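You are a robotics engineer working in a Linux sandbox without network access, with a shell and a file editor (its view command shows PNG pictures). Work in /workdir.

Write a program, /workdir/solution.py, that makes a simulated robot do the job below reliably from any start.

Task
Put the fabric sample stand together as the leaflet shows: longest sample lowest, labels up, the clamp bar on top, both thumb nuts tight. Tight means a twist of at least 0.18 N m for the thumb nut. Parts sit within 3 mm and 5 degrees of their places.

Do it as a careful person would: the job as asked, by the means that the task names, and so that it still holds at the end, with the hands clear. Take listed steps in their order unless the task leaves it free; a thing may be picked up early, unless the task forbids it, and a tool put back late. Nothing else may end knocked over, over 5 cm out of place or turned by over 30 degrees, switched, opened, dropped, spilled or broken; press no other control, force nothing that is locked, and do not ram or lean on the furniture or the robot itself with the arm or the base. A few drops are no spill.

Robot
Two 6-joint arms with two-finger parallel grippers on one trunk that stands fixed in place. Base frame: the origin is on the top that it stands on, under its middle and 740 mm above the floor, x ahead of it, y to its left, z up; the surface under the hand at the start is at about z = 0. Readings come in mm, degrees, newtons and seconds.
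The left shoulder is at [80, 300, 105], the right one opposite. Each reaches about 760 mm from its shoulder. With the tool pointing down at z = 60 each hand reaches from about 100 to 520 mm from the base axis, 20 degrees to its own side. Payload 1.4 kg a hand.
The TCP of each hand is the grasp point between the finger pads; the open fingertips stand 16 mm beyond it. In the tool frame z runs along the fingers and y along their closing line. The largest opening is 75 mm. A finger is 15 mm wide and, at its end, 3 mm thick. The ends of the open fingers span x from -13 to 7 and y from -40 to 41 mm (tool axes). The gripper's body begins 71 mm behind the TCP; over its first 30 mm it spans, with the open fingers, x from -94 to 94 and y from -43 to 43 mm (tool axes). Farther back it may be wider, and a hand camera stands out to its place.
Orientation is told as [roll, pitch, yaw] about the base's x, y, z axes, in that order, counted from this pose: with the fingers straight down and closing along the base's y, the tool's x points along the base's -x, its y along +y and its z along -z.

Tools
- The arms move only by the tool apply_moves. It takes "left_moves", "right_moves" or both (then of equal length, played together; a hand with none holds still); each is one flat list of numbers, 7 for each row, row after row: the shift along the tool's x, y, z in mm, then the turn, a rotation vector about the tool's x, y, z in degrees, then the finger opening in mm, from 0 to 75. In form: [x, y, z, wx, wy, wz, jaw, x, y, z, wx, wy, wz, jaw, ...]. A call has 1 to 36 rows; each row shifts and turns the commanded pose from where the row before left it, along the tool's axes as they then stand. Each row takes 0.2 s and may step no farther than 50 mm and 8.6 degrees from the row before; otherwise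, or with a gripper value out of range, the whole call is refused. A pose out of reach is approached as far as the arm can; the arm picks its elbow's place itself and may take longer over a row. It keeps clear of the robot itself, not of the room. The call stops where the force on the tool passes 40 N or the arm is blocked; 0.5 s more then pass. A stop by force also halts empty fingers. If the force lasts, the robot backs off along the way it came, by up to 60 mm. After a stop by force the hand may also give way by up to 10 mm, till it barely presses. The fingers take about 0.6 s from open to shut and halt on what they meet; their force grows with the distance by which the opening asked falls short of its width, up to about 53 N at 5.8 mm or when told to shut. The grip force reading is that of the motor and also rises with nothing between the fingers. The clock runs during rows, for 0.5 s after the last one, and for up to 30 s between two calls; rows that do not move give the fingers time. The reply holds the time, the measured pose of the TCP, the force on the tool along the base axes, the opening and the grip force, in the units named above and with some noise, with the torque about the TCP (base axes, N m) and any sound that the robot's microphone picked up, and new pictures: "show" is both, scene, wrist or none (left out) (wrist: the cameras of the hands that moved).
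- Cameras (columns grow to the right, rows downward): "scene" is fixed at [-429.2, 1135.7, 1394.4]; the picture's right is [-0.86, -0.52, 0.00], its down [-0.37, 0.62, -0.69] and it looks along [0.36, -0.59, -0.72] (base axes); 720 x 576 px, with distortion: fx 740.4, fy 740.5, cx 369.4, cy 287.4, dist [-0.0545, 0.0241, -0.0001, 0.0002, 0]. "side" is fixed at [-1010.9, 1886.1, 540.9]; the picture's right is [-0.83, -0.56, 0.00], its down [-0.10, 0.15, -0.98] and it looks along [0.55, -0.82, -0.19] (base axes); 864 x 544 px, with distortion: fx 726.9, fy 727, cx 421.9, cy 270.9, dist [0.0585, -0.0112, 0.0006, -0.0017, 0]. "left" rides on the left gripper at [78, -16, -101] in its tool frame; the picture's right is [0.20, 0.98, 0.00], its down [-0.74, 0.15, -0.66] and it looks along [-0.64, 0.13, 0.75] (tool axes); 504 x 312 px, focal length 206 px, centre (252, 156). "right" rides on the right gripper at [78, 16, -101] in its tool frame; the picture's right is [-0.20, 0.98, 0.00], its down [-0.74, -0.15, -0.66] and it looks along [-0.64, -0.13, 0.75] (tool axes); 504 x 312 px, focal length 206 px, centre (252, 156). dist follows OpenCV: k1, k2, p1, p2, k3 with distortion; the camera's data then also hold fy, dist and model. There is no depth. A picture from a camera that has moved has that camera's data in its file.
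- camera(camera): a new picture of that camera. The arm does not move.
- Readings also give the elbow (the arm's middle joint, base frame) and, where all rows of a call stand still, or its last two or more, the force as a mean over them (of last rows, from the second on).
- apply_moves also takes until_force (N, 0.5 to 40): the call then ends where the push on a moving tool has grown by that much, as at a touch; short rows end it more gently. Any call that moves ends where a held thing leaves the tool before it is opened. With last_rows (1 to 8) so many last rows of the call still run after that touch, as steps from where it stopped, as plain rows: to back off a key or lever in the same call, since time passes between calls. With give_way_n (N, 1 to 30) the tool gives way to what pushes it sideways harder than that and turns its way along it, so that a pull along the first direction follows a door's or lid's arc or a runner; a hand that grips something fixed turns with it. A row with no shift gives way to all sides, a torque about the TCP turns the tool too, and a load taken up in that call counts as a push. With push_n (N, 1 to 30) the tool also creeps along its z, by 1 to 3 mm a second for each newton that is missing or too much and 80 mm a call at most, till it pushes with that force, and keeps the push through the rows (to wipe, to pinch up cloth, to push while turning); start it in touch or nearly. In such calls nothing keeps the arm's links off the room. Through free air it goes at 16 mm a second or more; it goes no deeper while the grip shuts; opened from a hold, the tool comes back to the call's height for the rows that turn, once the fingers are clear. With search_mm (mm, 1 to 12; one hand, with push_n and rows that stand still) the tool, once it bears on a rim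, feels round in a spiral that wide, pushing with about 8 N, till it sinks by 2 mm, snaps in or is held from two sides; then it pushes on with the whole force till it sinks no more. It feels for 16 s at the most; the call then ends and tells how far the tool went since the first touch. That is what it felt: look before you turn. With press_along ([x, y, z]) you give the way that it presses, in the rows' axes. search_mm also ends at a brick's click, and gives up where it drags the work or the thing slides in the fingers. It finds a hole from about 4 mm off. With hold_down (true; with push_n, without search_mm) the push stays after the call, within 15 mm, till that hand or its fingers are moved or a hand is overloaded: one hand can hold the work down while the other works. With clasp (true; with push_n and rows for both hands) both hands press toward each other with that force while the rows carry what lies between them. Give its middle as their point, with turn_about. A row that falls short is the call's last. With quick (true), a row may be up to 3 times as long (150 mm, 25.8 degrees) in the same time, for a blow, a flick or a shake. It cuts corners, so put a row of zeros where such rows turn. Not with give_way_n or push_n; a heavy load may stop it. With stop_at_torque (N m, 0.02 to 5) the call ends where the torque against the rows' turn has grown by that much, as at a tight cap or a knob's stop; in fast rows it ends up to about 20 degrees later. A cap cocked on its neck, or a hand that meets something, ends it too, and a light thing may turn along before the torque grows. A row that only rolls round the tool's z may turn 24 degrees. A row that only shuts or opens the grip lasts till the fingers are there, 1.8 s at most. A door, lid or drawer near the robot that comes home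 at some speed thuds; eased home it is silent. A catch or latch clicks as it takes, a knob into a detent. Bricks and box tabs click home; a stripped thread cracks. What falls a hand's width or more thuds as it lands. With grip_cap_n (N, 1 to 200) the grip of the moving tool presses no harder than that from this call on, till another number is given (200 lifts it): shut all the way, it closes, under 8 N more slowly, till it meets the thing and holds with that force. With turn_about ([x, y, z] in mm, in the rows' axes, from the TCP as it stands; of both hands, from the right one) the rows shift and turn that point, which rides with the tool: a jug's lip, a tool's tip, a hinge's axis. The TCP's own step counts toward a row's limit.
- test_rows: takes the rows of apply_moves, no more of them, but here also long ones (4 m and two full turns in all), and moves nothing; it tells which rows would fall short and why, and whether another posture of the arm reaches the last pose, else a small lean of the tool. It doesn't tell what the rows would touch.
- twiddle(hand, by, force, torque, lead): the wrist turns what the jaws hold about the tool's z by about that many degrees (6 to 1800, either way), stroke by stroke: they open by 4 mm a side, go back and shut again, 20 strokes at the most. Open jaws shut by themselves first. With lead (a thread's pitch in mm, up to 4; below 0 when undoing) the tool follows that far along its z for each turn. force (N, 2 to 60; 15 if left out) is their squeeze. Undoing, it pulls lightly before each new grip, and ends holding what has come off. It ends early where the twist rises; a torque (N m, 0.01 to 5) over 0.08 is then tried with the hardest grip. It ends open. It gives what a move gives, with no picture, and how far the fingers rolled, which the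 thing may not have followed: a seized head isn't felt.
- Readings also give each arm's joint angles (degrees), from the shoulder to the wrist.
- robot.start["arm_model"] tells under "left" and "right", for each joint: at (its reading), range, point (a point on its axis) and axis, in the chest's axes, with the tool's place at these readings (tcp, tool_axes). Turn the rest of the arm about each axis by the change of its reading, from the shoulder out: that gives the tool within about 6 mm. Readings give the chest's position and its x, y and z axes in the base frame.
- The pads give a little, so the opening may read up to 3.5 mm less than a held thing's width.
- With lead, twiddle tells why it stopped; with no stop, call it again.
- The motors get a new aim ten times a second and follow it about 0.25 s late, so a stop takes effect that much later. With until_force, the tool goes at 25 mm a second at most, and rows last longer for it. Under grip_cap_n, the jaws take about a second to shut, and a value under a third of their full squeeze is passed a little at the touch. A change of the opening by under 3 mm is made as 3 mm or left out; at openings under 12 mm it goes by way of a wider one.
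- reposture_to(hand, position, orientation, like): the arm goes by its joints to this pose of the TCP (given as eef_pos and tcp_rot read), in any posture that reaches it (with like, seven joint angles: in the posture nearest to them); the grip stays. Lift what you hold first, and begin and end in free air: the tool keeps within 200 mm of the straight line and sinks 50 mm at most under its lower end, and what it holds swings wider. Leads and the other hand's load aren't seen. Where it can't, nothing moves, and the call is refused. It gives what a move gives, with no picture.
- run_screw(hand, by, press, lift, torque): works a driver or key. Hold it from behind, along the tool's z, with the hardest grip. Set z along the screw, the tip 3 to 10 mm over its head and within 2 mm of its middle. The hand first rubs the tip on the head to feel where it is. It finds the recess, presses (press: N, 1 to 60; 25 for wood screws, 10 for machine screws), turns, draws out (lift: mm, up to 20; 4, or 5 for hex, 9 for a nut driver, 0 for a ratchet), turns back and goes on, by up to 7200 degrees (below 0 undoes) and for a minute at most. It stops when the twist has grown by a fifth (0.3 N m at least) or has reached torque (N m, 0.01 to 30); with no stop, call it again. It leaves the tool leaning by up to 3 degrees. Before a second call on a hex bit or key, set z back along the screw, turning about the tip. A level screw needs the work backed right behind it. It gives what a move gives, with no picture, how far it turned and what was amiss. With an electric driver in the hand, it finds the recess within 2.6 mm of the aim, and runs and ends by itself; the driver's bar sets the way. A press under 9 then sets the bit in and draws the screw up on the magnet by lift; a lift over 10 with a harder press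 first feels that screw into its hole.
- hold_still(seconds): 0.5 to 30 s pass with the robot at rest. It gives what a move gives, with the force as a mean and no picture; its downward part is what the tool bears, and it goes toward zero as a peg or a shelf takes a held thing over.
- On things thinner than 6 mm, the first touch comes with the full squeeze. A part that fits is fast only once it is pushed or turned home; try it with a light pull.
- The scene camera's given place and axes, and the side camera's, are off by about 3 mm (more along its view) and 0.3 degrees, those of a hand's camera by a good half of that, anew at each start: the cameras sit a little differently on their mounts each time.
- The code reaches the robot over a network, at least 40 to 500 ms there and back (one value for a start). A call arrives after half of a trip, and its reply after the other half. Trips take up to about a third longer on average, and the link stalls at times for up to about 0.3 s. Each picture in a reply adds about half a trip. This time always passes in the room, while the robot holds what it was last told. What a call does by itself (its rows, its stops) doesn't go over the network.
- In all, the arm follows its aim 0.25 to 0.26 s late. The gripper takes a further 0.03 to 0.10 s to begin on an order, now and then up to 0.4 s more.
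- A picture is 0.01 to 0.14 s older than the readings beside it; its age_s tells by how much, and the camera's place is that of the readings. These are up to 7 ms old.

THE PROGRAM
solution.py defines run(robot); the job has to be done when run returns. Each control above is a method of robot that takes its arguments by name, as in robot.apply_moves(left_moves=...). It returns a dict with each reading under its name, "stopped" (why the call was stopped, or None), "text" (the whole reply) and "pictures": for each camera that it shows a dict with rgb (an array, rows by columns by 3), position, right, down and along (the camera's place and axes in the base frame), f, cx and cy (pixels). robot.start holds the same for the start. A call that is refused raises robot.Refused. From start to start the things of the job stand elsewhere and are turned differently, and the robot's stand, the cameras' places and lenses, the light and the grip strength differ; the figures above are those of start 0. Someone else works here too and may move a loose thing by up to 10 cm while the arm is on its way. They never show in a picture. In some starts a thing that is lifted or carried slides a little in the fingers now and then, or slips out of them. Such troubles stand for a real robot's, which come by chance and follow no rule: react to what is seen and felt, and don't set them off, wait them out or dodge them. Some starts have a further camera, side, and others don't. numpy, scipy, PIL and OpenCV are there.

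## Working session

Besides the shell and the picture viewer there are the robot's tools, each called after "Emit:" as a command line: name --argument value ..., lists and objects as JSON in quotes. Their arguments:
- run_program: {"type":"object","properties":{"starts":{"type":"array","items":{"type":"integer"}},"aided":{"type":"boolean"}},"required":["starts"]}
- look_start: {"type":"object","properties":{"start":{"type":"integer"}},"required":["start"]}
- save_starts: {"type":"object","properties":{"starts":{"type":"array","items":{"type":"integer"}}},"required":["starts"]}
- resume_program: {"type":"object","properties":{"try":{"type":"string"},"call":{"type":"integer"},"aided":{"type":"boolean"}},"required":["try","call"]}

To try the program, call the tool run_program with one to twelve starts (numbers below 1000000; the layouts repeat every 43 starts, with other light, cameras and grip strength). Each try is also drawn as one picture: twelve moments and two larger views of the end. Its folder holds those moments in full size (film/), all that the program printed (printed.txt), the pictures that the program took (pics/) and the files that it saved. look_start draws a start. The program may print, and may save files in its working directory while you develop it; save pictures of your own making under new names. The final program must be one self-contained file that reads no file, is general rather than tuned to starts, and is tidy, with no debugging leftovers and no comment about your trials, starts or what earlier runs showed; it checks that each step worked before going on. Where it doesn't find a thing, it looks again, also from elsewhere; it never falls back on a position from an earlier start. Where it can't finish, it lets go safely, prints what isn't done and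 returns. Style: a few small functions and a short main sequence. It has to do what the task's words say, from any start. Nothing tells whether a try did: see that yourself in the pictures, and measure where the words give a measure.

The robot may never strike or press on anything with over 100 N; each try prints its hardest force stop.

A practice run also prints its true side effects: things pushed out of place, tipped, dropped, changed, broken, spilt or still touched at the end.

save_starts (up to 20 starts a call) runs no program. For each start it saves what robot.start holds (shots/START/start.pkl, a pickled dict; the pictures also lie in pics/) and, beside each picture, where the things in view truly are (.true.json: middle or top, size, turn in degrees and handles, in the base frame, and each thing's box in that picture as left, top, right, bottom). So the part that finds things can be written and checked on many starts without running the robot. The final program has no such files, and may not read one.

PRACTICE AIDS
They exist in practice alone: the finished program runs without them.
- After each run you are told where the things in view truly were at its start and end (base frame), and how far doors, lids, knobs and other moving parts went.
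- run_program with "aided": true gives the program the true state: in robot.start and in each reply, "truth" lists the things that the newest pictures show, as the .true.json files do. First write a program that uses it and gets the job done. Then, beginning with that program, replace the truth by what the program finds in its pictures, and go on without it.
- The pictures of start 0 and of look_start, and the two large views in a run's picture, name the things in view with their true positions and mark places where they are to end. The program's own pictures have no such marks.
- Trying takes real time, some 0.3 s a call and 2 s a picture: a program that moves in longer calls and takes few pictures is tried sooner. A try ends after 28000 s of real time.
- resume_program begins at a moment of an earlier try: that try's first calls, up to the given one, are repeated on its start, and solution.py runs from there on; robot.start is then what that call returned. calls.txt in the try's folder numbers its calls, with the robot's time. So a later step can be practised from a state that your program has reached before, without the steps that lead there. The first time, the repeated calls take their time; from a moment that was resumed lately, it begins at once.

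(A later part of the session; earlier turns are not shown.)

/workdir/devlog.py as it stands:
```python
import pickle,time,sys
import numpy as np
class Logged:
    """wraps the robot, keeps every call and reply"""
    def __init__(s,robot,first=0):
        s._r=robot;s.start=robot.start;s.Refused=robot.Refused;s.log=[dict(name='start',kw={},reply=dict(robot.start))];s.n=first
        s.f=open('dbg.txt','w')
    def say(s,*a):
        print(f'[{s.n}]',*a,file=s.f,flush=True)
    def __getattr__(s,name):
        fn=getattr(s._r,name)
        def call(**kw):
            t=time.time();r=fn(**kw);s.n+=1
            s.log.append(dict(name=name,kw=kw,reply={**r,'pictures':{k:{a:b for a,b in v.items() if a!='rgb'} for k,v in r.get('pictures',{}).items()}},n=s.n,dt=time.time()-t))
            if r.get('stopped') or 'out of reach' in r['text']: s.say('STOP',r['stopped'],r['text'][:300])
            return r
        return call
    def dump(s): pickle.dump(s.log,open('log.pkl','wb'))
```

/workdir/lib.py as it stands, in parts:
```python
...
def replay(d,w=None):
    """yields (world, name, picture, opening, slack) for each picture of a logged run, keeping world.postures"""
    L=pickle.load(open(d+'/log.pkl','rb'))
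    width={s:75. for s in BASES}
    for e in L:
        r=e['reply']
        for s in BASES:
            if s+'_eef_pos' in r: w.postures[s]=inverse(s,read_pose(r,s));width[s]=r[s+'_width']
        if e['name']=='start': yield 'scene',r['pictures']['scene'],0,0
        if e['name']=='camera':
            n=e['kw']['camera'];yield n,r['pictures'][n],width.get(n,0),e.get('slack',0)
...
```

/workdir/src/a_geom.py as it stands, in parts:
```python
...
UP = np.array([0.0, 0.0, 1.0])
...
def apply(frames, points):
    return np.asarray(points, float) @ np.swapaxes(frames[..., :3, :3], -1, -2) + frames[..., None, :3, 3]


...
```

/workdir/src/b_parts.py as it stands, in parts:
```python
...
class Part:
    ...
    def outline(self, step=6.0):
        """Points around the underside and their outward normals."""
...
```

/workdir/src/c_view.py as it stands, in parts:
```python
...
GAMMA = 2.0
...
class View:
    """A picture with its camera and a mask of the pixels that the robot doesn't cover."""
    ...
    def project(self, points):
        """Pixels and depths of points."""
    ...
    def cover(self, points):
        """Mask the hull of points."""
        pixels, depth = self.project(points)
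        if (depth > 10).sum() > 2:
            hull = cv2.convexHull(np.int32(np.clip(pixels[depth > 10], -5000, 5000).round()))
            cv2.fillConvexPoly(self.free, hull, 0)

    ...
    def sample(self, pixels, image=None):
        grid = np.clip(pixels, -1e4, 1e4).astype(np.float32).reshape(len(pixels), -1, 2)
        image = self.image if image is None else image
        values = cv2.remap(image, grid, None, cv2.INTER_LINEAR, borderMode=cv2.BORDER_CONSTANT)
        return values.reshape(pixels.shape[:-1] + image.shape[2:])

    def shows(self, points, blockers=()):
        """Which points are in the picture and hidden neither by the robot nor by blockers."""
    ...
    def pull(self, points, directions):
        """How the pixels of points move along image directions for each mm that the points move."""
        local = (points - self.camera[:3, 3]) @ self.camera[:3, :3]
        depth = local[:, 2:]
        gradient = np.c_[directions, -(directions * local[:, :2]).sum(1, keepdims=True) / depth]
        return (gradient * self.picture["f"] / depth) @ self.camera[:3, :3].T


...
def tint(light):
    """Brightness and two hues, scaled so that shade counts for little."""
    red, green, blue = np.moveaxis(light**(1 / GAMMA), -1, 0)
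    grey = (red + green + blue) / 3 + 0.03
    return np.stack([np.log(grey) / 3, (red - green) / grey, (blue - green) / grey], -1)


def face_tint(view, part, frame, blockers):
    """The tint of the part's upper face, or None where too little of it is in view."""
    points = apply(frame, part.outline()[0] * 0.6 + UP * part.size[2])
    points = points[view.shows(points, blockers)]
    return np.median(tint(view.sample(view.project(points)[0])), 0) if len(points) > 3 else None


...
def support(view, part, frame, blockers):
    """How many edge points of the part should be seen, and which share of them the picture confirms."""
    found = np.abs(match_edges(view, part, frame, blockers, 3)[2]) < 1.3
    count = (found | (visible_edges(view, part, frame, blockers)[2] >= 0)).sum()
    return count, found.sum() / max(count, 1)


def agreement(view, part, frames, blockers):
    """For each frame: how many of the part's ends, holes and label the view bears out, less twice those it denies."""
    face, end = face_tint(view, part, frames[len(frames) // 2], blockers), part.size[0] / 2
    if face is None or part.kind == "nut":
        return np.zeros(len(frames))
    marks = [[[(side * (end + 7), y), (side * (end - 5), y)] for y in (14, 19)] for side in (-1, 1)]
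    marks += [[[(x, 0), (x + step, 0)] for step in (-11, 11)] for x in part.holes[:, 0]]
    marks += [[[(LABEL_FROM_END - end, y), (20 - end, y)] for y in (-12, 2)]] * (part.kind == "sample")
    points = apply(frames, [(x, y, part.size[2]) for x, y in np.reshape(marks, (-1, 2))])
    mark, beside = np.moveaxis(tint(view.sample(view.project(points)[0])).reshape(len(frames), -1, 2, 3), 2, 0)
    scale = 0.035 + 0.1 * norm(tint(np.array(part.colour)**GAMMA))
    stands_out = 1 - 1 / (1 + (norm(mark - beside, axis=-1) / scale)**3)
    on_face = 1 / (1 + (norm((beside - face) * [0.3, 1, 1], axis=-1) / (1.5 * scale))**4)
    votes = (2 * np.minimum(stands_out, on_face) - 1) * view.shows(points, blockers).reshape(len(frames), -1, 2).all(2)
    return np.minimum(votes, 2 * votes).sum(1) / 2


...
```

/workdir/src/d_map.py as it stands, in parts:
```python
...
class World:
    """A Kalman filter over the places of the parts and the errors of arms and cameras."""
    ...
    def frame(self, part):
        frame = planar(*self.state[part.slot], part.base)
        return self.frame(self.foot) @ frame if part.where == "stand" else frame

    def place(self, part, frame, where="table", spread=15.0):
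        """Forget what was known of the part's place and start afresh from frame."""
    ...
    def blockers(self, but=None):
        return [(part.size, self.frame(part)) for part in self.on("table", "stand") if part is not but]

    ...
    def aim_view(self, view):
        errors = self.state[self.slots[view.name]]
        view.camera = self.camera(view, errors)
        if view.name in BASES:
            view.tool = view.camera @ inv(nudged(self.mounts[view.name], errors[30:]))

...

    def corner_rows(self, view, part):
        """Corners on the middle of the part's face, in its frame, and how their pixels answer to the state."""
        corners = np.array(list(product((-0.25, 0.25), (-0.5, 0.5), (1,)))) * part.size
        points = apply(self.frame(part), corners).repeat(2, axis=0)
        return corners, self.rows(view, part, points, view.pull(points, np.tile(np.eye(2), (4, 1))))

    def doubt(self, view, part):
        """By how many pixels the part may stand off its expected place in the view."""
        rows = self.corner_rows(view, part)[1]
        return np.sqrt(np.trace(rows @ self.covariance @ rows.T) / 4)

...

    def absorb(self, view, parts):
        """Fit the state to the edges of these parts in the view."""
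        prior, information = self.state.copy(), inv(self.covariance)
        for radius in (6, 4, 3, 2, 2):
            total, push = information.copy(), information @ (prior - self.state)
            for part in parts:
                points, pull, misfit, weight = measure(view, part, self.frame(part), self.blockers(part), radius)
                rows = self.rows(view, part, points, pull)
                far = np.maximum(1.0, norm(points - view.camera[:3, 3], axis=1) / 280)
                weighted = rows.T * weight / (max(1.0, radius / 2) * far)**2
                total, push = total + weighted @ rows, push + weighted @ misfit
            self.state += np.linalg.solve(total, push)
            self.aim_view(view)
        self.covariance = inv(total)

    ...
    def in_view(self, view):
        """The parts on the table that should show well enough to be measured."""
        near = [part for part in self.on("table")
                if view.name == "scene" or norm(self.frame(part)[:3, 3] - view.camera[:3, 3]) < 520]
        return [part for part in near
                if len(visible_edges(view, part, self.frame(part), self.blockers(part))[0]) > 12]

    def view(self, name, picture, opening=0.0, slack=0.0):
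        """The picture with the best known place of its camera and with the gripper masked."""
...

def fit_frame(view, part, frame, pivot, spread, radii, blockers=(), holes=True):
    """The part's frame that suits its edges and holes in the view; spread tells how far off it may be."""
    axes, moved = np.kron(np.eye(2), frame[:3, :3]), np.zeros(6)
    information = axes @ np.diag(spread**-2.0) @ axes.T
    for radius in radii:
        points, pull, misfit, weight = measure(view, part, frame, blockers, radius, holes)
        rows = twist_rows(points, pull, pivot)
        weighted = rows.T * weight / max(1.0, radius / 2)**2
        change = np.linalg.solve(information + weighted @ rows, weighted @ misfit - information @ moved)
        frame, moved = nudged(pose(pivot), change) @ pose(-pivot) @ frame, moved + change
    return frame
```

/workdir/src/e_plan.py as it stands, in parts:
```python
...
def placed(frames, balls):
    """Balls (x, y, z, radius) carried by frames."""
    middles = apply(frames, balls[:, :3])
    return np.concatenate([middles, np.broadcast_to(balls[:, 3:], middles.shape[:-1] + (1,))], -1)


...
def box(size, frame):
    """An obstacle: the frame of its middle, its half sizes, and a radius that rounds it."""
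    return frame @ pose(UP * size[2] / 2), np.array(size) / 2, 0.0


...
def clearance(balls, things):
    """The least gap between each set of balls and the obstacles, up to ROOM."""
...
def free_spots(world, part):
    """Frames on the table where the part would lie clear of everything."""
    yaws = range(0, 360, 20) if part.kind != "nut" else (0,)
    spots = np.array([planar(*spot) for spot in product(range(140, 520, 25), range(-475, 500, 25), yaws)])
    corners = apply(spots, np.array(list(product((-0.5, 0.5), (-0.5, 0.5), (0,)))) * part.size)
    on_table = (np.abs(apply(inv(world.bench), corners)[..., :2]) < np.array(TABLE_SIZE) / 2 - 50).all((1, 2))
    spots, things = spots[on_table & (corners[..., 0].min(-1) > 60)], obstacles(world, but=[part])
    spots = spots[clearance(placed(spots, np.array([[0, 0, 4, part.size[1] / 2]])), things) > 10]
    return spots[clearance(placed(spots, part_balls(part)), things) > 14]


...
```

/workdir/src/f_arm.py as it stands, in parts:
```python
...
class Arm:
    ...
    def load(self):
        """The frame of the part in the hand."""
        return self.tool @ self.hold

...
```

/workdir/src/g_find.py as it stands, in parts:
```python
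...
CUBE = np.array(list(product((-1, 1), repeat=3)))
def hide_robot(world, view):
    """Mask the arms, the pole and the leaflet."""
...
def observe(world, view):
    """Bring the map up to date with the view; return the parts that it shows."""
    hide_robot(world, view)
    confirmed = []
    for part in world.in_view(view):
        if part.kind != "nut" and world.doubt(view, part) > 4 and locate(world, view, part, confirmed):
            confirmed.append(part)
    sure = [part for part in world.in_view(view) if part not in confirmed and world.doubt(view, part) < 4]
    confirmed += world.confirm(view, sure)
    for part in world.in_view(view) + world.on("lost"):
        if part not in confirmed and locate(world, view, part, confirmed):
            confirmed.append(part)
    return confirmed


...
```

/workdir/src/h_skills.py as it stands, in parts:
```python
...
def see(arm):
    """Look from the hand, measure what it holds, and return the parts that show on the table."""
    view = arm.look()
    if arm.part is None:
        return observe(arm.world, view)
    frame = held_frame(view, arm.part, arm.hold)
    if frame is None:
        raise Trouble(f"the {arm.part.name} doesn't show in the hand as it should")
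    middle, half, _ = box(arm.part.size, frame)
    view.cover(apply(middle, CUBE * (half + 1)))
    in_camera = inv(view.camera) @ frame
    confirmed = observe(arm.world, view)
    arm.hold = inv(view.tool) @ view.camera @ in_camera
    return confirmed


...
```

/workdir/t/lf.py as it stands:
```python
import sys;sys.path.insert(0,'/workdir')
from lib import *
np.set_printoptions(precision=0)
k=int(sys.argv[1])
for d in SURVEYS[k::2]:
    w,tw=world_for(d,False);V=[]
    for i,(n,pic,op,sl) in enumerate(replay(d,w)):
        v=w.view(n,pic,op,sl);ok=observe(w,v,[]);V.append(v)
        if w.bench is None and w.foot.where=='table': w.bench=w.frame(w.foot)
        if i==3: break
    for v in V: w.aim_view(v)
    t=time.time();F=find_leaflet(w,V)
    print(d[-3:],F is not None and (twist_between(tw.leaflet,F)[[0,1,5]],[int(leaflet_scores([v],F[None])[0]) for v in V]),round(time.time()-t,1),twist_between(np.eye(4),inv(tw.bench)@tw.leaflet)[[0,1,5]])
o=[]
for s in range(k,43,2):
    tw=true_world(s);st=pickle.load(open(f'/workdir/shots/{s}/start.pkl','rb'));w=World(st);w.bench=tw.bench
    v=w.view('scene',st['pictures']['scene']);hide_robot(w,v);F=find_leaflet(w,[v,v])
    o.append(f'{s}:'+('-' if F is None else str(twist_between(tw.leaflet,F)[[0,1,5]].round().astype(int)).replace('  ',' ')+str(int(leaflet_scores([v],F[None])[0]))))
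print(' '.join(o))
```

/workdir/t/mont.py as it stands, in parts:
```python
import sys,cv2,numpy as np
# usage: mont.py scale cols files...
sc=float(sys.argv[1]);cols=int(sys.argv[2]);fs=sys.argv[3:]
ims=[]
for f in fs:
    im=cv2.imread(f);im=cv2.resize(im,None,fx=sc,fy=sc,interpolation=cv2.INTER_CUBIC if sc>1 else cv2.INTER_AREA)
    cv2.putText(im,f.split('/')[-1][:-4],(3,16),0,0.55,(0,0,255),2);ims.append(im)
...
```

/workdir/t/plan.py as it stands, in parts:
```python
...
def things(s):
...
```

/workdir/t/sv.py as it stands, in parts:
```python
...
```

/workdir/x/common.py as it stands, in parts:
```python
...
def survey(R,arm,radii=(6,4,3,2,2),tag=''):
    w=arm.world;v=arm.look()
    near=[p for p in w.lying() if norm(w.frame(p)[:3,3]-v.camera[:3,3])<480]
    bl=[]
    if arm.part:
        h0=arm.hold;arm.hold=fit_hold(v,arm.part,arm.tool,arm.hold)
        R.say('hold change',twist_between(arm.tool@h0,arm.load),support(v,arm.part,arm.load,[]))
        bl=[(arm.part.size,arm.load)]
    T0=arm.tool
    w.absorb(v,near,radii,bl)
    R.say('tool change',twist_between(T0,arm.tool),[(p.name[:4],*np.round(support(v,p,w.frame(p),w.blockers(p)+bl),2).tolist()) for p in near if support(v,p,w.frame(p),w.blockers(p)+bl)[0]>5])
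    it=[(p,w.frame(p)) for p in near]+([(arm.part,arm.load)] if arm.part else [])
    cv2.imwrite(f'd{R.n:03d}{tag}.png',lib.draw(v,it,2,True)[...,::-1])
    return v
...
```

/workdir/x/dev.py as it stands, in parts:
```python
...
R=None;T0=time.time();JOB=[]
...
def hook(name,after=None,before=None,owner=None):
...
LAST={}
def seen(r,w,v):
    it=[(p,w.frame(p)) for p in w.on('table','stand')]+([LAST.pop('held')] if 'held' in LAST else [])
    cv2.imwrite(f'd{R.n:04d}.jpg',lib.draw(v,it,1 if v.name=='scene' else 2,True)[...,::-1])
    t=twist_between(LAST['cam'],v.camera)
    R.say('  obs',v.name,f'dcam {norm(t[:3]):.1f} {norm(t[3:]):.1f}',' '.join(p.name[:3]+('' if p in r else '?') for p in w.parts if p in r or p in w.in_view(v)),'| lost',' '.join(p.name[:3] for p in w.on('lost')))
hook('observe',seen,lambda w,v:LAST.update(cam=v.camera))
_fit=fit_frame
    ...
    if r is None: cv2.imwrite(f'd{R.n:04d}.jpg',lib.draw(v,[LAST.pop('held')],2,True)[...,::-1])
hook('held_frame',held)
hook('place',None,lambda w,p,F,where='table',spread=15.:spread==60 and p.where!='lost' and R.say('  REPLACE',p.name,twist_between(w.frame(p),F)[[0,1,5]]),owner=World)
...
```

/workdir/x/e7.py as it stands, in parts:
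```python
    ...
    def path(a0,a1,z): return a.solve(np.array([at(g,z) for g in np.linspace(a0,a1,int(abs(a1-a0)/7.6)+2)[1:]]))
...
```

Emit:
run_program --starts '[0,177,184,190]' --aided true

```text
start 0: the program ran to its end; ended at 230 s after 146 calls; force stops 0; side effects: none; picture: runs/025_start0/film.png
truly, at the start (base frame, mm): fabric sample middle [326.0, -241.0, 4.0], turned -90.0 degrees; fabric sample middle [351.0, 142.0, 4.0], turned -87.0 degrees; fabric sample middle [382.0, 447.0, 4.0], turned 46.0 degrees; fabric sample middle [361.0, -112.0, 4.0], turned -113.0 degrees; fabric sample middle [425.0, 258.0, 4.0], turned -91.0 degrees; fabric sample middle [448.0, -393.0, 4.0], turned -140.0 degrees; fabric sample middle [239.0, -382.0, 4.0], turned 53.0 degrees; clamp bar middle [121.0, -56.0, 5.0], turned 132.0 degrees; thumb nut middle [84.0, 121.0, 9.0], turned -24.0 degrees; thumb nut middle [500.0, -70.0, 9.0], turned -24.0 degrees; sample stand foot middle [365.0, 20.0, 49.0], turned -90.0 degrees; sample stand leaflet middle [662.0, 22.0, 133.0], turned -90.0 degrees
truly, at the end (base frame, mm): fabric sample middle [326.0, -241.0, 4.0], turned -90.0 degrees; fabric sample middle [351.0, 142.0, 4.0], turned -87.0 degrees; fabric sample middle [382.0, 447.0, 4.0], turned 46.0 degrees; fabric sample middle [361.0, -112.0, 4.0], turned -113.0 degrees; fabric sample middle [425.0, 258.0, 4.0], turned -91.0 degrees; fabric sample middle [448.0, -393.0, 4.0], turned -140.0 degrees; fabric sample middle [239.0, -382.0, 4.0], turned 53.0 degrees; clamp bar middle [121.0, -56.0, 5.0], turned 132.0 degrees; thumb nut middle [84.0, 121.0, 9.0], turned -24.0 degrees; thumb nut middle [500.0, -70.0, 9.0], turned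 -24.0 degrees; sample stand foot middle [365.0, 20.0, 49.0], turned -90.0 degrees
the navy sample isn't where it was
the navy sample isn't where it was
the navy sample isn't where it was
the navy sample isn't where it was
the navy sample isn't where it was
the navy sample isn't where it was
the navy sample isn't where it was
the navy sample isn't where it was
the navy sample isn't where it was
the navy sample isn't where it was
the navy sample isn't where it was
the navy sample isn't where it was
the navy sample isn't where it was
the navy sample isn't where it was
Not finished: the navy sample isn't on the stand. Not on the stand: ['navy sample', 'teal sample', 'green sample', 'yellow sample', 'red sample', 'beige sample', 'grey sample', 'clamp bar', 'first thumb nut', 'second thumb nut']

start 177: the program ran to its end; ended at 778 s after 374 calls; force stops 0; side effects: none; picture: runs/025_start177/film.png
truly, at the start (base frame, mm): fabric sample middle [349.0, -119.0, 4.0], turned -86.0 degrees; fabric sample middle [296.0, 249.0, 4.0], turned -85.0 degrees; fabric sample middle [412.0, 477.0, 4.0], turned -93.0 degrees; fabric sample middle [452.0, 21.0, 4.0], turned -92.0 degrees; fabric sample middle [375.0, 381.0, 4.0], turned -99.0 degrees; fabric sample middle [551.0, -217.0, 4.0], turned 4.0 degrees; fabric sample middle [239.0, -242.0, 4.0], turned -53.0 degrees; clamp bar middle [116.0, 53.0, 5.0], turned 39.0 degrees; thumb nut middle [216.0, 498.0, 9.0], turned -162.0 degrees; thumb nut middle [527.0, 295.0, 9.0], turned -142.0 degrees; sample stand foot middle [365.0, 120.0, 49.0], turned -90.0 degrees; sample stand leaflet middle [687.0, 193.0, 133.0], turned -89.0 degrees
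truly, at the end (base frame, mm): fabric sample middle [336.0, 183.0, 16.0], turned -90.0 degrees; fabric sample middle [296.0, 249.0, 4.0], turned -85.0 degrees; fabric sample middle [412.0, 477.0, 4.0], turned -93.0 degrees; fabric sample middle [452.0, 21.0, 4.0], turned -92.0 degrees; fabric sample middle [375.0, 381.0, 4.0], turned -99.0 degrees; fabric sample middle [551.0, -217.0, 4.0], turned 4.0 degrees; fabric sample middle [239.0, -242.0, 4.0], turned -53.0 degrees; clamp bar middle [116.0, 53.0, 5.0], turned 39.0 degrees; thumb nut middle [216.0, 498.0, 9.0], turned -162.0 degrees; thumb nut middle [527.0, 295.0, 9.0], turned -142.0 degrees; sample stand foot middle [365.0, 120.0, 49.0], turned -90.0 degrees; sample stand leaflet middle [687.0, 193.0, 133.0], turned -89.0 degrees
the navy sample isn't where it was
the foot isn't where it was
neither arm can get at the navy sample
neither arm can get at the navy sample
neither arm can get at the navy sample
neither arm can get at the navy sample
neither arm can get at the navy sample
neither arm can get at the navy sample
neither arm can get at the navy sample
neither arm can get at the navy sample
neither arm can get at the navy sample
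neither arm can get at the navy sample
neither arm can get at the navy sample
Not finished: the navy sample isn't on the stand. Not on the stand: ['navy sample', 'teal sample', 'green sample', 'yellow sample', 'red sample', 'beige sample', 'grey sample', 'clamp bar', 'first thumb nut', 'second thumb nut']

start 184: the program ran to its end; ended at 440 s after 243 calls; force stops 0; side effects: none; picture: runs/025_start184/film.png
truly, at the start (base frame, mm): fabric sample middle [362.0, -117.0, 4.0], turned -85.0 degrees; fabric sample middle [419.0, 265.0, 4.0], turned -89.0 degrees; fabric sample middle [249.0, 468.0, 4.0], turned -111.0 degrees; fabric sample middle [434.0, -22.0, 4.0], turned -92.0 degrees; fabric sample middle [468.0, 442.0, 4.0], turned 103.0 degrees; fabric sample middle [620.0, -164.0, 4.0], turned -127.0 degrees; fabric sample middle [232.0, -251.0, 4.0], turned 51.0 degrees; clamp bar middle [284.0, -15.0, 5.0], turned 180.0 degrees; thumb nut middle [318.0, 344.0, 9.0], turned 101.0 degrees; thumb nut middle [400.0, 210.0, 9.0], turned 178.0 degrees; sample stand foot middle [365.0, 120.0, 49.0], turned -90.0 degrees; sample stand leaflet middle [670.0, 128.0, 133.0], turned -90.0 degrees
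truly, at the end (base frame, mm): fabric sample middle [362.0, -117.0, 4.0], turned -85.0 degrees; fabric sample middle [419.0, 265.0, 4.0], turned -89.0 degrees; fabric sample middle [249.0, 468.0, 4.0], turned -111.0 degrees; fabric sample middle [434.0, -22.0, 4.0], turned -92.0 degrees; fabric sample middle [468.0, 442.0, 4.0], turned 103.0 degrees; fabric sample middle [620.0, -164.0, 4.0], turned -127.0 degrees; fabric sample middle [232.0, -251.0, 4.0], turned 51.0 degrees; clamp bar middle [284.0, -15.0, 5.0], turned 180.0 degrees; thumb nut middle [318.0, 344.0, 9.0], turned 101.0 degrees; thumb nut middle [400.0, 210.0, 9.0], turned 178.0 degrees; sample stand foot middle [365.0, 120.0, 49.0], turned -90.0 degrees; sample stand leaflet middle [670.0, 128.0, 133.0], turned -90.0 degrees
the navy sample isn't where it was
the navy sample isn't where it was
the navy sample isn't where it was
the navy sample isn't where it was
the navy sample isn't where it was
the navy sample isn't where it was
the navy sample isn't where it was
the navy sample isn't where it was
the navy sample isn't where it was
the navy sample isn't where it was
the navy sample isn't where it was
the navy sample isn't where it was
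the navy sample isn't where it was
the navy sample isn't where it was
Not finished: the navy sample isn't on the stand. Not on the stand: ['navy sample', 'teal sample', 'green sample', 'yellow sample', 'red sample', 'beige sample', 'grey sample', 'clamp bar', 'first thumb nut', 'second thumb nut']

start 190: the program ran to its end; ended at 374 s after 228 calls; force stops 0; side effects: none; picture: runs/025_start190/film.png
truly, at the start (base frame, mm): fabric sample middle [577.0, -300.0, 4.0], turned -43.0 degrees; fabric sample middle [335.0, 10.0, 4.0], turned -34.0 degrees; fabric sample middle [191.0, 181.0, 4.0], turned 107.0 degrees; fabric sample middle [528.0, -171.0, 4.0], turned -51.0 degrees; fabric sample middle [264.0, 79.0, 4.0], turned -40.0 degrees; fabric sample middle [771.0, -252.0, 4.0], turned 117.0 degrees; fabric sample middle [349.0, -549.0, 4.0], turned -20.0 degrees; clamp bar middle [254.0, -346.0, 5.0], turned -159.0 degrees; thumb nut middle [148.0, -143.0, 9.0], turned 100.0 degrees; thumb nut middle [175.0, -42.0, 9.0], turned -142.0 degrees; sample stand foot middle [385.0, -152.0, 49.0], turned -45.0 degrees; sample stand leaflet middle [561.0, 125.0, 133.0], turned -44.0 degrees
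truly, at the end (base frame, mm): fabric sample middle [578.0, -300.0, 4.0], turned -43.0 degrees; fabric sample middle [335.0, 10.0, 4.0], turned -34.0 degrees; fabric sample middle [191.0, 181.0, 4.0], turned 107.0 degrees; fabric sample middle [528.0, -171.0, 4.0], turned -51.0 degrees; fabric sample middle [264.0, 79.0, 4.0], turned -40.0 degrees; fabric sample middle [771.0, -252.0, 4.0], turned 117.0 degrees; fabric sample middle [349.0, -549.0, 4.0], turned -20.0 degrees; clamp bar middle [254.0, -346.0, 5.0], turned -159.0 degrees; thumb nut middle [148.0, -143.0, 9.0], turned 100.0 degrees; thumb nut middle [175.0, -42.0, 9.0], turned -142.0 degrees; sample stand foot middle [385.0, -152.0, 49.0], turned -45.0 degrees; sample stand leaflet middle [561.0, 125.0, 133.0], turned -44.0 degrees; model trunk middle [-103.0, 491.0, 16.0], turned -45.0 degrees
the navy sample isn't where it was
the navy sample isn't where it was
the navy sample isn't where it was
the navy sample isn't where it was
the navy sample isn't where it was
the navy sample isn't where it was
the navy sample isn't where it was
the navy sample isn't where it was
the navy sample isn't where it was
the navy sample isn't where it was
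the navy sample isn't where it was
the navy sample isn't where it was
the navy sample isn't where it was
the navy sample isn't where it was
Not finished: the navy sample isn't on the stand. Not on the stand: ['navy sample', 'teal sample', 'green sample', 'yellow sample', 'red sample', 'beige sample', 'grey sample', 'clamp bar', 'first thumb nut', 'second thumb nut']
```

```bash
cd /workdir && head -24 runs/025_start0/dbg.txt | cut -c1-170; grep -v obs runs/025_start177/dbg.txt | head -24 | cut -c1-200; ls runs/025_start0/d0*.jpg | head -20 | xargs -n1 basename | tr '\n' ' '
```

```text
[1]   obs scene dcam 0.1 0.0 nav yel red gre cla | lost foo tea gre bei fir sec
[6]   obs scene dcam 0.0 0.0 nav yel red gre | lost foo tea gre bei fir sec
[9]   obs left dcam 5.5 2.8 foo tea gre yel red cla? | lost bei fir sec
[10]   obs scene dcam 0.1 0.0 foo nav tea gre red gre cla | lost bei fir sec
[14]   obs right dcam 1.3 0.5 foo nav? tea yel bei gre? fir | lost sec
[15]   obs scene dcam 0.0 0.0 nav tea gre yel red bei gre | lost sec
[15] LEAFLET [567.3  26.8   0.    0.5] foot [365.3  22.9   0.    0.5]
[19]   obs left dcam 3.1 0.6 foo tea yel? cla sec | lost 
[20]   obs scene dcam 0.0 0.0 foo nav tea gre yel red bei fir sec | lost 
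[20] PLAN t=46 navy sample [ 328.9 -240.6    0.    -0.1] ('mount', 'right', 0.9, array([ 25.1,   0. ,   0. , 180. ]), 24, array([-3. ,  0. , 19.8,  0. ]))
[24]   obs right dcam 1.4 0.2 foo? nav? yel bei gre? fir | lost 
[26]   obs right dcam 0.6 0.2 nav? yel bei fir | lost 
[26] TROUBLE the navy sample isn't where it was
[30]   obs right dcam 0.8 0.2 yel? bei fir | lost nav
[31]   obs scene dcam 0.0 0.0 nav tea gre yel red bei gre cla | lost 
[31] PLAN t=60 navy sample [ 327.5 -241.9    0.    -0.1] ('mount', 'right', 0.9, array([ 25.1,   0. ,   0. , 180. ]), 24, array([-3. ,  0. , 19.8,  0. ]))
[33]   obs right dcam 0.6 0.0 foo? nav yel bei fir | lost 
[35]   obs right dcam 0.1 0.1 nav? yel bei fir | lost 
[35] TROUBLE the navy sample isn't where it was
[39]   obs right dcam 0.7 0.1 foo tea yel bei gre? fir | lost nav
[40]   obs scene dcam 0.0 0.0 nav tea gre yel red bei gre cla | lost 
[40] PLAN t=73 navy sample [ 327.2 -242.1    0.    -0.2] ('mount', 'right', 0.9, array([ 25.1,   0. ,   0. , 180. ]), 24, array([-3. ,  0. , 19.8,  0. ]))
[42]   obs right dcam 0.6 0.1 foo? nav yel bei fir | lost 
[44]   obs right dcam 0.2 0.0 nav? yel bei fir | lost 
[15] LEAFLET [600.  185.8   0.    0.3] foot [365.5 119.4   0.   -0.4]
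[20] PLAN t=47 navy sample [ 347.5 -119.1    0.     3.6] ('mount', 'left', 1.1, array([ 25.1,   0. ,   0. , 180. ]), 24, array([-3. ,  0. , 19.8,  0. ]))
[24] TROUBLE the navy sample isn't where it was
[31] PLAN t=64 navy sample [ 345.1 -121.5    0.     3.5] ('mount', 'left', 1.1, array([ 25.1,   0. ,   0. , 180. ]), 24, array([-3. ,  0. , 19.8,  0. ]))
[39]  over [ 0.4 -0.2 13.4 -0.  -0.2 -0.2] [ 345.5 -121.1    0.     3.5] [([349.0, -119.0, 4.0], -86.0, 0)]
[41]   grip 48.8 51.3 tip [ 371.3 -119.     4.8] F [-1.6, 1.3, 3.7] M [0.03, 0.06, -0.02]
[42]   held d [-0.8 -0.3  1.9  0.4  0.2 -0.2] [51.  1.] holes 2 tip [24.2  0.9  6.3] load [ 347.  -121.4   -1.4    3.4] [([349.0, -119.0, 4.0], -86.0, 0)]
[45]   held d [-0.3 -0.1  0.   0.2  0.1 -0.2] [51.  1.] holes 2 tip [24.   0.9  6.2] load [359.6 223.3 115.2  -0.2] [([360.0, 224.0, 118.0], -90.0, 0)]
[47]   held d [ 0.1 -0.  -0.1  0.1 -0.  -0. ] [51.  1.] holes 2 tip [23.6  1.   6.4] load [359.  223.8 114.3  -0.4] [([359.0, 226.0, 117.0], -90.0, 1)]
[49]   held d [-0.1  0.   0.   0.   0.  -0. ] [51.  1.] holes 2 tip [23.5  1.   6.5] load [358.9 223.8 114.3  -0.2] [([359.0, 226.0, 117.0], -90.0, 1)]
[49] TROUBLE the foot isn't where it was
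[53]   held d [-0.  -0.  -0.1  0.   0.   0. ] [51.  1.] holes 2 tip [23.5  1.1  6.3] load [338.9 175.8  41.1   0.1] [([339.0, 178.0, 44.0], -90.0, 1)]
[55]  let go [335.3 177.2  17.8   0. ] [335.3 177.2  17.8   0. ] [([337.0, 179.0, 24.0], -90.0, 1)]
[55]   open M [-0.49, 0.65, -0.14] [-7.6, 3.7, 24.5] 48.8
[59]   REPLACE navy sample [ 49.6   8.1 179.7]
[59]   REPLACE navy sample [ 0.  0. -0.]
[59]   REPLACE navy sample [ 0.  0. -0.]
[63] PLAN t=121 navy sample [335.6 177.3   0.   -0.2] None
[63] TROUBLE neither arm can get at the navy sample
[67]   REPLACE navy sample [0. 0. 0.]
[67]   REPLACE navy sample [0. 0. 0.]
[89] PLAN t=176 navy sample [339.2 177.6   0.   -0.1] None
[89] TROUBLE neither arm can get at the navy sample
[184] PLAN t=328 navy sample [339.6 178.2   0.   -0. ] None
d0001.jpg d0006.jpg d0009.jpg d0010.jpg d0014.jpg d0015.jpg d0019.jpg d0020.jpg d0024.jpg d0026.jpg d0030.jpg d0031.jpg d0033.jpg d0035.jpg d0039.jpg d0040.jpg d0042.jpg d0044.jpg d0048.jpg d0049.jpg 
```

```bash
cd /workdir && python3 t/mont.py 0.6 2 runs/025_start0/d0024.jpg runs/025_start0/d0026.jpg runs/025_start177/d0045.jpg runs/025_start177/d0024.jpg runs/025_start184/$(grep -m1 TROUBLE runs/025_start184/dbg.txt | sed 's/\[\([0-9]*\)\].*/\1/' | xargs printf 'd%04d.jpg') runs/025_start190/$(grep -m1 TROUBLE runs/025_start190/dbg.txt | sed 's/\[\([0-9]*\)\].*/\1/' | xargs printf 'd%04d.jpg'); ls runs/025_start0/pics | head -30 | tr '\n' ' '
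```

```text
000_left.json 000_left.png 000_right.json 000_right.png 000_scene.json 000_scene.png 000_side.json 000_side.png 001_scene.json 001_scene.png 007_scene.json 007_scene.png 010_left.json 010_left.png 011_scene.json 011_scene.png 016_right.json 016_right.png 017_scene.json 017_scene.png 022_left.json 022_left.png 023_scene.json 023_scene.png 028_right.json 028_right.png 031_right.json 031_right.png 036_right.json 036_right.png 
```

View /workdir/v/m.png

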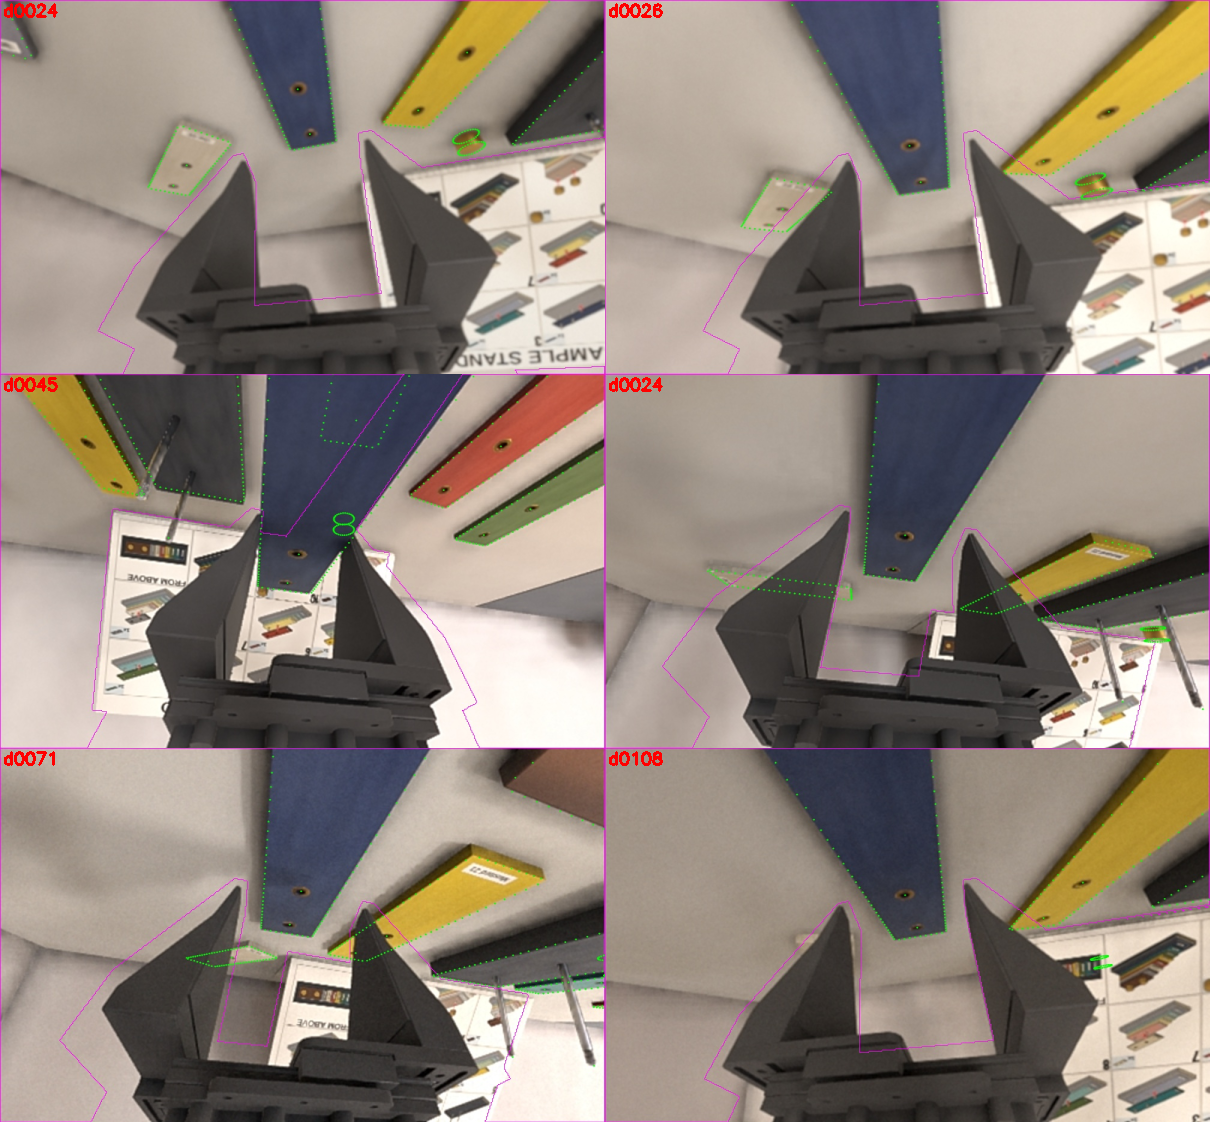

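```bash
cd /workdir && cat >> lib.py <<'E'
def dump_world(w): return dict(world={k:v for k,v in vars(w).items() if k not in('parts','foot')},parts=[dict(vars(p)) for p in w.parts])
def load_world(d):
    w=World(pickle.load(open('/workdir/shots/0/start.pkl','rb')));vars(w).update(d['world'])
    for p,v in zip(w.parts,d['parts']): vars(p).update({k:x for k,x in v.items() if k not in('size','colour')})
    return w
def dump_view(w,v,f,**extra):
    pic={**v.picture,'rgb':cv2.imencode('.png',v.picture['rgb'])[1]}
    pickle.dump(dict(dump_world(w),view={**{k:x for k,x in vars(v).items() if k not in('image','picture','free')},'picture':pic,'free':cv2.imencode('.png',v.free)[1]},extra=extra),open(f,'wb'))
def load_view(f):
    d=pickle.load(open(f,'rb'));w=load_world(d);x=d['view'];x['picture']['rgb']=cv2.imdecode(x['picture']['rgb'],-1);x['free']=cv2.imdecode(x['free'],-1)
    v=View(x['name'],x['picture']);vars(v).update(x);return w,v,d['extra']
E
python3 - <<'E'
s=open('/workdir/x/dev.py').read()
s=s.replace("hook('observe',seen,lambda w,v:LAST.update(cam=v.camera))","hook('observe',seen,lambda w,v:(LAST.update(cam=v.camera),lib.dump_view(w,v,f'o{R.n:04d}.pkl')))")
s=s.replace("hook('held_frame',held)","hook('held_frame',held,lambda v,p,h:lib.dump_view(JOB[0].world,v,f'h{R.n:04d}.pkl',part=JOB[0].world.parts.index(p),hold=h))")
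s=s.replace("p.name[:3]","p.name[:4]")
open('/workdir/x/dev.py','w').write(s)
E
cat > t/q.py <<'E'
import sys;sys.path.insert(0,'/workdir')
from lib import *
def get(d,ck,n):
    w=load_world(pickle.load(open(f'{d}/ck{ck:04d}.pkl','rb')));L=pickle.load(open(d+'/log.pkl','rb'))
    cams=[e for e in L if e['name']=='camera'];k=[e['n'] for e in cams].index(n);e=cams[k];name=e['kw']['camera']
    f=[f for f in sorted(glob.glob(d+'/pics/*.png')) if '/000_' not in f][k]
    v=w.view(name,{**e['reply']['pictures'][name],'rgb':cv2.imread(f)[...,::-1].copy()},L[n-1]['reply'][name+'_width'],0);hide_robot(w,v);return w,v
for d,ck,n in (('runs/025_start0',20,24),('runs/025_start0',20,26),('runs/025_start177',31,45),('runs/025_start177',20,24)):
    w,v=get(d,ck,n);P=[p for p in w.in_view(v) if not(n==45 and p.name[0]=='n')];w.absorb(v,P)
    for p in P:
        F=w.frame(p);b=w.blockers(p);print(n,p.name,np.round(support(v,p,F,b),2),agreement(v,p,F[None],b),round(w.doubt(v,p),1),face_tint(v,p,F,b))
E
python3 t/q.py
```

```text
24 foot [33.  1.] [0.93] 5.9 [-0.42  0.05 -0.03]
24 navy sample [57.  1.] [1.57] 2.7 [-0.39 -0.08  0.31]
24 yellow sample [63.  1.] [2.82] 1.7 [-0.19  0.25 -0.79]
24 beige sample [99.    0.67] [2.6] 0.4 [-0.14  0.11 -0.13]
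24 grey sample [13.  1.] [0.] 8.4 None
24 first thumb nut [30.   0.9] [0.] 1.5 [-0.23  0.28 -0.44]
26 navy sample [67.  1.] [-2.23] 4.7 [-0.36 -0.07  0.29]
26 yellow sample [59.    0.97] [1.79] 3.3 [-0.15  0.24 -0.74]
26 beige sample [64.    0.58] [1.5] 0.5 [-0.12  0.1  -0.14]
26 first thumb nut [17.    0.71] [0.] 1.7 [-0.23  0.26 -0.4 ]
45 foot [38.    0.92] [0.98] 2.8 [-0.45  0.04  0.  ]
45 teal sample [27.  0.] [-3.91] 11.6 [-0.42 -0.08  0.34]
45 green sample [82.  1.] [2.69] 1.7 [-0.26 -0.07 -0.39]
45 yellow sample [75.    0.95] [0.34] 1.2 [-0.24  0.28 -0.77]
45 red sample [73.    0.88] [0.71] 1.5 [-0.25  0.85 -0.16]
45 first thumb nut [19.    0.32] [0.] 1.8 [-0.45 -0.05  0.24]
24 foot [43.    0.98] [0.] 3.4 [-0.36  0.05 -0.02]
24 navy sample [69.  1.] [-1.5] 3.5 [-0.43 -0.07  0.27]
24 yellow sample [58.   0.9] [1.98] 0.6 [-0.21  0.24 -0.68]
24 beige sample [37.    0.65] [0.] 1.0 None
```

```bash
cd /workdir && python3 - <<'E'
s=open('src/c_view.py').read()
a=s.index("    points = apply(frames, [(x, y, part.size[2]) for x, y in np.reshape");b=s.index("    return np.minimum(votes")
s=s[:a]+'''    spots = np.array([[*(mark + CROSS), beside] for mark, beside in np.reshape(marks, (-1, 2, 2))])
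    points = apply(frames, np.insert(spots.reshape(-1, 2), 2, part.size[2], axis=1))
    tints = tint(view.sample(view.project(points)[0])).reshape(len(frames), len(spots), -1, 3)
    scale = 0.035 + 0.1 * norm(tint(np.array(part.colour)**GAMMA))
    stands_out = 1 - 1 / (1 + (norm(tints - tints[:, :, -1:], axis=-1).max(2) / scale)**3)
    on_face = 1 / (1 + (norm((tints[:, :, -1] - face) * [0.3, 1, 1], axis=-1) / (1.5 * scale))**4)
    votes = (2 * np.minimum(stands_out, on_face) - 1) * view.shows(points, blockers).reshape(tints.shape[:3]).all(2)
'''+s[b:]
s=s.replace("(side * (end + 7), y)","(side * (end + 8), y)").replace("for step in (-11, 11)]","for step in (-12, 12)]")
s=s.replace("PALM = ","CROSS = np.array([[0, 0], [3, 0], [-3, 0], [0, 3], [0, -3]])\nPALM = ")
open('src/c_view.py','w').write(s)

s=open('src/d_map.py').read()
a=s.index('    def corner_rows');b=s.index('    def absorb')
s=s[:a]+'''    def spot_rows(self, view, part, spots):
        """How the pixels of these spots, given in the part's frame, answer to the state."""
        points = apply(self.frame(part), spots).repeat(2, axis=0)
        return self.rows(view, part, points, view.pull(points, np.tile(np.eye(2), (len(spots), 1))))

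    def doubt(self, view, part):
        """By how many pixels the part may stand off its expected place in the view."""
        rows = self.spot_rows(view, part, spots_in_view(view, part, self.frame(part)))
        return np.sqrt((rows @ self.covariance * rows).sum() / 4)

    def sight(self, view, part, frame):
        """Take in that the part shows at frame; if the map can't explain that, the part has been moved."""
        spots = spots_in_view(view, part, frame)
        for _ in range(3):
            rows = self.spot_rows(view, part, spots)
            misfit = (view.project(apply(frame, spots))[0] - view.project(apply(self.frame(part), spots))[0]).ravel()
            weights = inv(rows @ self.covariance @ rows.T + 3.0**2 * np.eye(8))
            if part.where == "table" and misfit @ weights @ misfit < 25:
                gain = self.covariance @ rows.T @ weights
                self.state += gain @ misfit
                self.covariance -= gain @ rows @ self.covariance
                break
            self.place(part, frame, spread=60.0)
        self.aim_view(view)

'''+s[b:]
s=s.replace('''        for radius in (6, 4, 3, 2, 2):
            total, push''','''        widest = 2.5 * max(self.doubt(view, part) for part in parts)
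        for radius in [wide for wide in (16, 12, 8) if wide < widest] + [6, 4, 3, 2, 2]:
            total, push''')
s=s.replace('''def fit_frame(''','''def spots_in_view(view, part, frame):
    """Four spots around the part's face, in its frame, spread over as much of it as the picture holds."""
    rim = part.outline()[0] + UP * part.size[2]
    seen = view.shows(apply(frame, rim))
    rim = rim[seen] if seen.sum() > 3 else rim
    return rim[(np.arange(1, 8, 2) * len(rim)) // 8]


def fit_frame(''')
open('src/d_map.py','w').write(s)

s=open('src/g_find.py').read()
s=s.replace('''    sure = [part for part in world.in_view(view) if part not in confirmed and world.doubt(view, part) < 4]
''','''    sure = [part for part in world.in_view(view)
            if part not in confirmed and world.doubt(view, part) < (4 if part.kind == "nut" else 12)]
''').replace('world.doubt(view, part) > 4 and','world.doubt(view, part) > 5 and')
open('src/g_find.py','w').write(s)

s=open('src/h_skills.py').read()
s=s.replace('''    middle, half, _ = box(arm.part.size, frame)
    view.cover(apply(middle, CUBE * (half + 1)))
''','''    rim, normals = arm.part.outline()
    view.cover(apply(frame, np.r_[rim + normals, rim + normals + UP * arm.part.size[2]]))
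''')
open('src/h_skills.py','w').write(s)
s=open('src/e_plan.py').read()
s=s.replace('''    spots = spots[clearance(placed(spots, np.array([[0, 0, 4''','''    if world.foot.where == "lost":
        things.append(box(np.add(world.foot.size, [150, 150, 0]), world.frame(world.foot)))
    spots = spots[clearance(placed(spots, np.array([[0, 0, 4''')
open('src/e_plan.py','w').write(s)
E
python3 t/q.py;export OMP_NUM_THREADS=1 OPENBLAS_NUM_THREADS=1; time (python3 t/sv.py 0 >/tmp/a0 2>&1 & python3 t/sv.py 1 >/tmp/a1 2>&1; wait); paste /tmp/a0 /tmp/a1 | expand -t 68 | grep -v '  [36] '
```

```text
24 foot [32.  1.] [0.93] 0.8 [-0.42  0.05 -0.03]
24 navy sample [57.  1.] [1.86] 0.9 [-0.39 -0.08  0.31]
24 yellow sample [63.  1.] [2.82] 0.9 [-0.19  0.25 -0.79]
24 beige sample [99.    0.67] [3.34] 0.5 [-0.14  0.11 -0.13]
24 grey sample [13.  1.] [0.] 1.7 None
24 first thumb nut [30.    0.93] [0.] 1.6 [-0.23  0.28 -0.44]
26 navy sample [67.  1.] [-1.77] 1.7 [-0.36 -0.07  0.29]
26 yellow sample [59.    0.97] [1.79] 1.9 [-0.15  0.24 -0.74]
26 beige sample [64.    0.59] [1.97] 0.6 [-0.12  0.1  -0.14]
26 first thumb nut [17.    0.71] [0.] 1.8 [-0.23  0.26 -0.4 ]
45 foot [38.    0.92] [0.98] 0.7 [-0.45  0.04  0.  ]
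45 teal sample [27.  0.] [-3.94] 1.6 [-0.42 -0.08  0.34]
45 green sample [82.  1.] [2.72] 1.2 [-0.26 -0.07 -0.39]
45 yellow sample [75.    0.96] [0.8] 1.0 [-0.24  0.28 -0.77]
45 red sample [73.    0.88] [0.6] 1.2 [-0.25  0.85 -0.16]
45 first thumb nut [19.    0.32] [0.] 1.8 [-0.45 -0.05  0.24]
24 foot [43.    0.98] [0.] 1.2 [-0.36  0.05 -0.02]
24 navy sample [69.  1.] [-1.32] 1.2 [-0.43 -0.07  0.27]
24 yellow sample [58.   0.9] [1.98] 0.7 [-0.21  0.24 -0.68]
24 beige sample [43.    0.77] [0.] 1.1 None
start134                                                            start138
Traceback (most recent call last):                                  Traceback (most recent call last):
  File "/workdir/t/sv.py", line 17, in <module>                       File "/workdir/t/sv.py", line 17, in <module>
    t=time.time();v=w.view(n,pic,op,sl);ok=observe(w,v,[])              t=time.time();v=w.view(n,pic,op,sl);ok=observe(w,v,[])
                                           ~~~~~~~^^^^^^^^                                                     ~~~~~~~^^^^^^^^
TypeError: observe() takes 2 positional arguments but 3 were given  TypeError: observe() takes 2 positional arguments but 3 were given
real	0m0.705s
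user	0m0.889s
sys	0m0.329s
```

```bash
cd /workdir && sed -i 's/observe(w,v,\[\])/observe(w,v)/' t/sv*.py t/lf.py; cat >> t/q.py <<'E'
    p=w.parts[1] if n!=45 else w.parts[5];F=w.frame(p);e=p.size[0]/2
    for x,y in [(e+8,14),(e-5,14),(e-10,0),(e-22,0),(e-34,0),(e-68,0),(e-80,0),(e-92,0),(0,0),(-20,0)]:
        P=apply(F,[[x,y,8]]);print('   ',x,y,tint(v.sample(v.project(P)[0]))[0],v.shows(P)[0],end='')
    print()
E
python3 t/q.py | grep '^   ' | sed -n '2,4p' | tr -s ' '
```

```text
 133.0 14 [-0.11 0.06 -0.07] True 120.0 14 [-0.32 0. 0.09] True 115.0 0 [-0.34 -0. 0.14] True 103.0 0 [-0.44 0.27 -0.25] True 91.0 0 [-0.38 0.01 0.14] True 57.0 0 [-0.35 -0.05 0.23] True 45.0 0 [-0.61 0.28 -0.13] True 33.0 0 [-0.36 -0.07 0.26] True 0 0 [-0.36 -0.09 0.31] True -20 0 [-0.34 -0.1 0.31] True
 91.0 14 [-0.12 0.1 -0.08] True 78.0 14 [-0.23 0.6 -0.13] True 73.0 0 [-0.27 0.83 -0.15] True 61.0 0 [-0.46 0.74 -0.34] True 49.0 0 [-0.26 0.81 -0.16] True 15.0 0 [-0.26 0.86 -0.16] True 3.0 0 [-0.39 0.59 -0.34] True -9.0 0 [-0.25 0.88 -0.17] True 0 0 [-0.75 1.02 -0.33] True -20 0 [-0.24 0.86 -0.16] True
 133.0 14 [-0.17 0.08 -0.07] True 120.0 14 [-0.4 0.02 0.06] True 115.0 0 [-0.4 0. 0.11] True 103.0 0 [-0.63 0.21 -0.11] True 91.0 0 [-0.42 -0.02 0.15] True 57.0 0 [-0.41 -0.04 0.21] True 45.0 0 [-0.77 0.14 0.1 ] True 33.0 0 [-0.44 -0.05 0.23] True 0 0 [-0.44 -0.08 0.3 ] True -20 0 [-0.42 -0.07 0.3 ] True
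```

```bash
cd /workdir && python3 - <<'E'
s=open('src/c_view.py').read()
a=s.index("    scale = 0.035 + 0.1");b=s.index("    votes = ")
s=s[:a]+'''    own, off_face = tint(np.array(part.colour)**GAMMA), (tints[:, :, -1] - face) * [0.6, 1, 1]
    stands_out = 1 - 1 / (1 + (norm(tints - tints[:, :, -1:], axis=-1).max(2) / (0.035 + 0.1 * norm(own)))**3)
    on_face = 1 / (1 + (norm(off_face, axis=-1) / (norm(off_face + own * [0.6, 1, 1], axis=-1) + 1e-6))**4)
'''+s[b:]
open('src/c_view.py','w').write(s)
E
python3 t/q.py | grep -v '^   ' | cut -c1-45 | paste - - ;export OMP_NUM_THREADS=1 OPENBLAS_NUM_THREADS=1; time (python3 t/sv.py 0 >/tmp/a0 2>&1 & python3 t/sv.py 1 >/tmp/a1 2>&1; wait); paste /tmp/a0 /tmp/a1 | expand -t 68 | grep -v '  [3] '
```

```text
24 foot [32.  1.] [0.93] 0.8 [-0.42  0.05 -0.	24 navy sample [57.  1.] [2.95] 0.9 [-0.39 -0
24 yellow sample [63.  1.] [2.9] 0.9 [-0.19  	24 beige sample [99.    0.67] [3.34] 0.5 [-0.
24 grey sample [13.  1.] [0.] 1.7 None	24 first thumb nut [30.    0.93] [0.] 1.6 [-0
26 navy sample [67.  1.] [1.89] 1.7 [-0.36 -0	26 yellow sample [59.    0.97] [1.79] 1.9 [-0
26 beige sample [64.    0.59] [1.97] 0.6 [-0.	26 first thumb nut [17.    0.71] [0.] 1.8 [-0
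45 foot [38.    0.92] [0.98] 0.7 [-0.45  0.04	45 teal sample [27.  0.] [-3.94] 1.6 [-0.42 -
45 green sample [82.  1.] [2.89] 1.2 [-0.26 -	45 yellow sample [75.    0.96] [1.36] 1.0 [-0
45 red sample [73.    0.88] [2.82] 1.2 [-0.25	45 first thumb nut [19.    0.32] [0.] 1.8 [-0
24 foot [43.    0.98] [0.] 1.2 [-0.36  0.05 -	24 navy sample [69.  1.] [1.91] 1.2 [-0.43 -0
24 yellow sample [58.   0.9] [1.98] 0.7 [-0.2	24 beige sample [43.    0.77] [0.] 1.1 None
start134                                                            start138
start141                                                             10 right  19    6    6    9    7    8    7 *  4    7    9   11  
  1 scene   -   12   12 *  -    -    -    -   23F* 12   12 * 13     start143
  6 left    2 *  1 *  1    1    5 *  1    0    1    -    0    1     start163
start166                                                              1 scene   6 *  7 *  4 *  5 *  8 *  6 *  8 * 11 *  8 *  6 *  5 *
real	1m0.196s
user	1m46.891s
sys	0m7.774s
```

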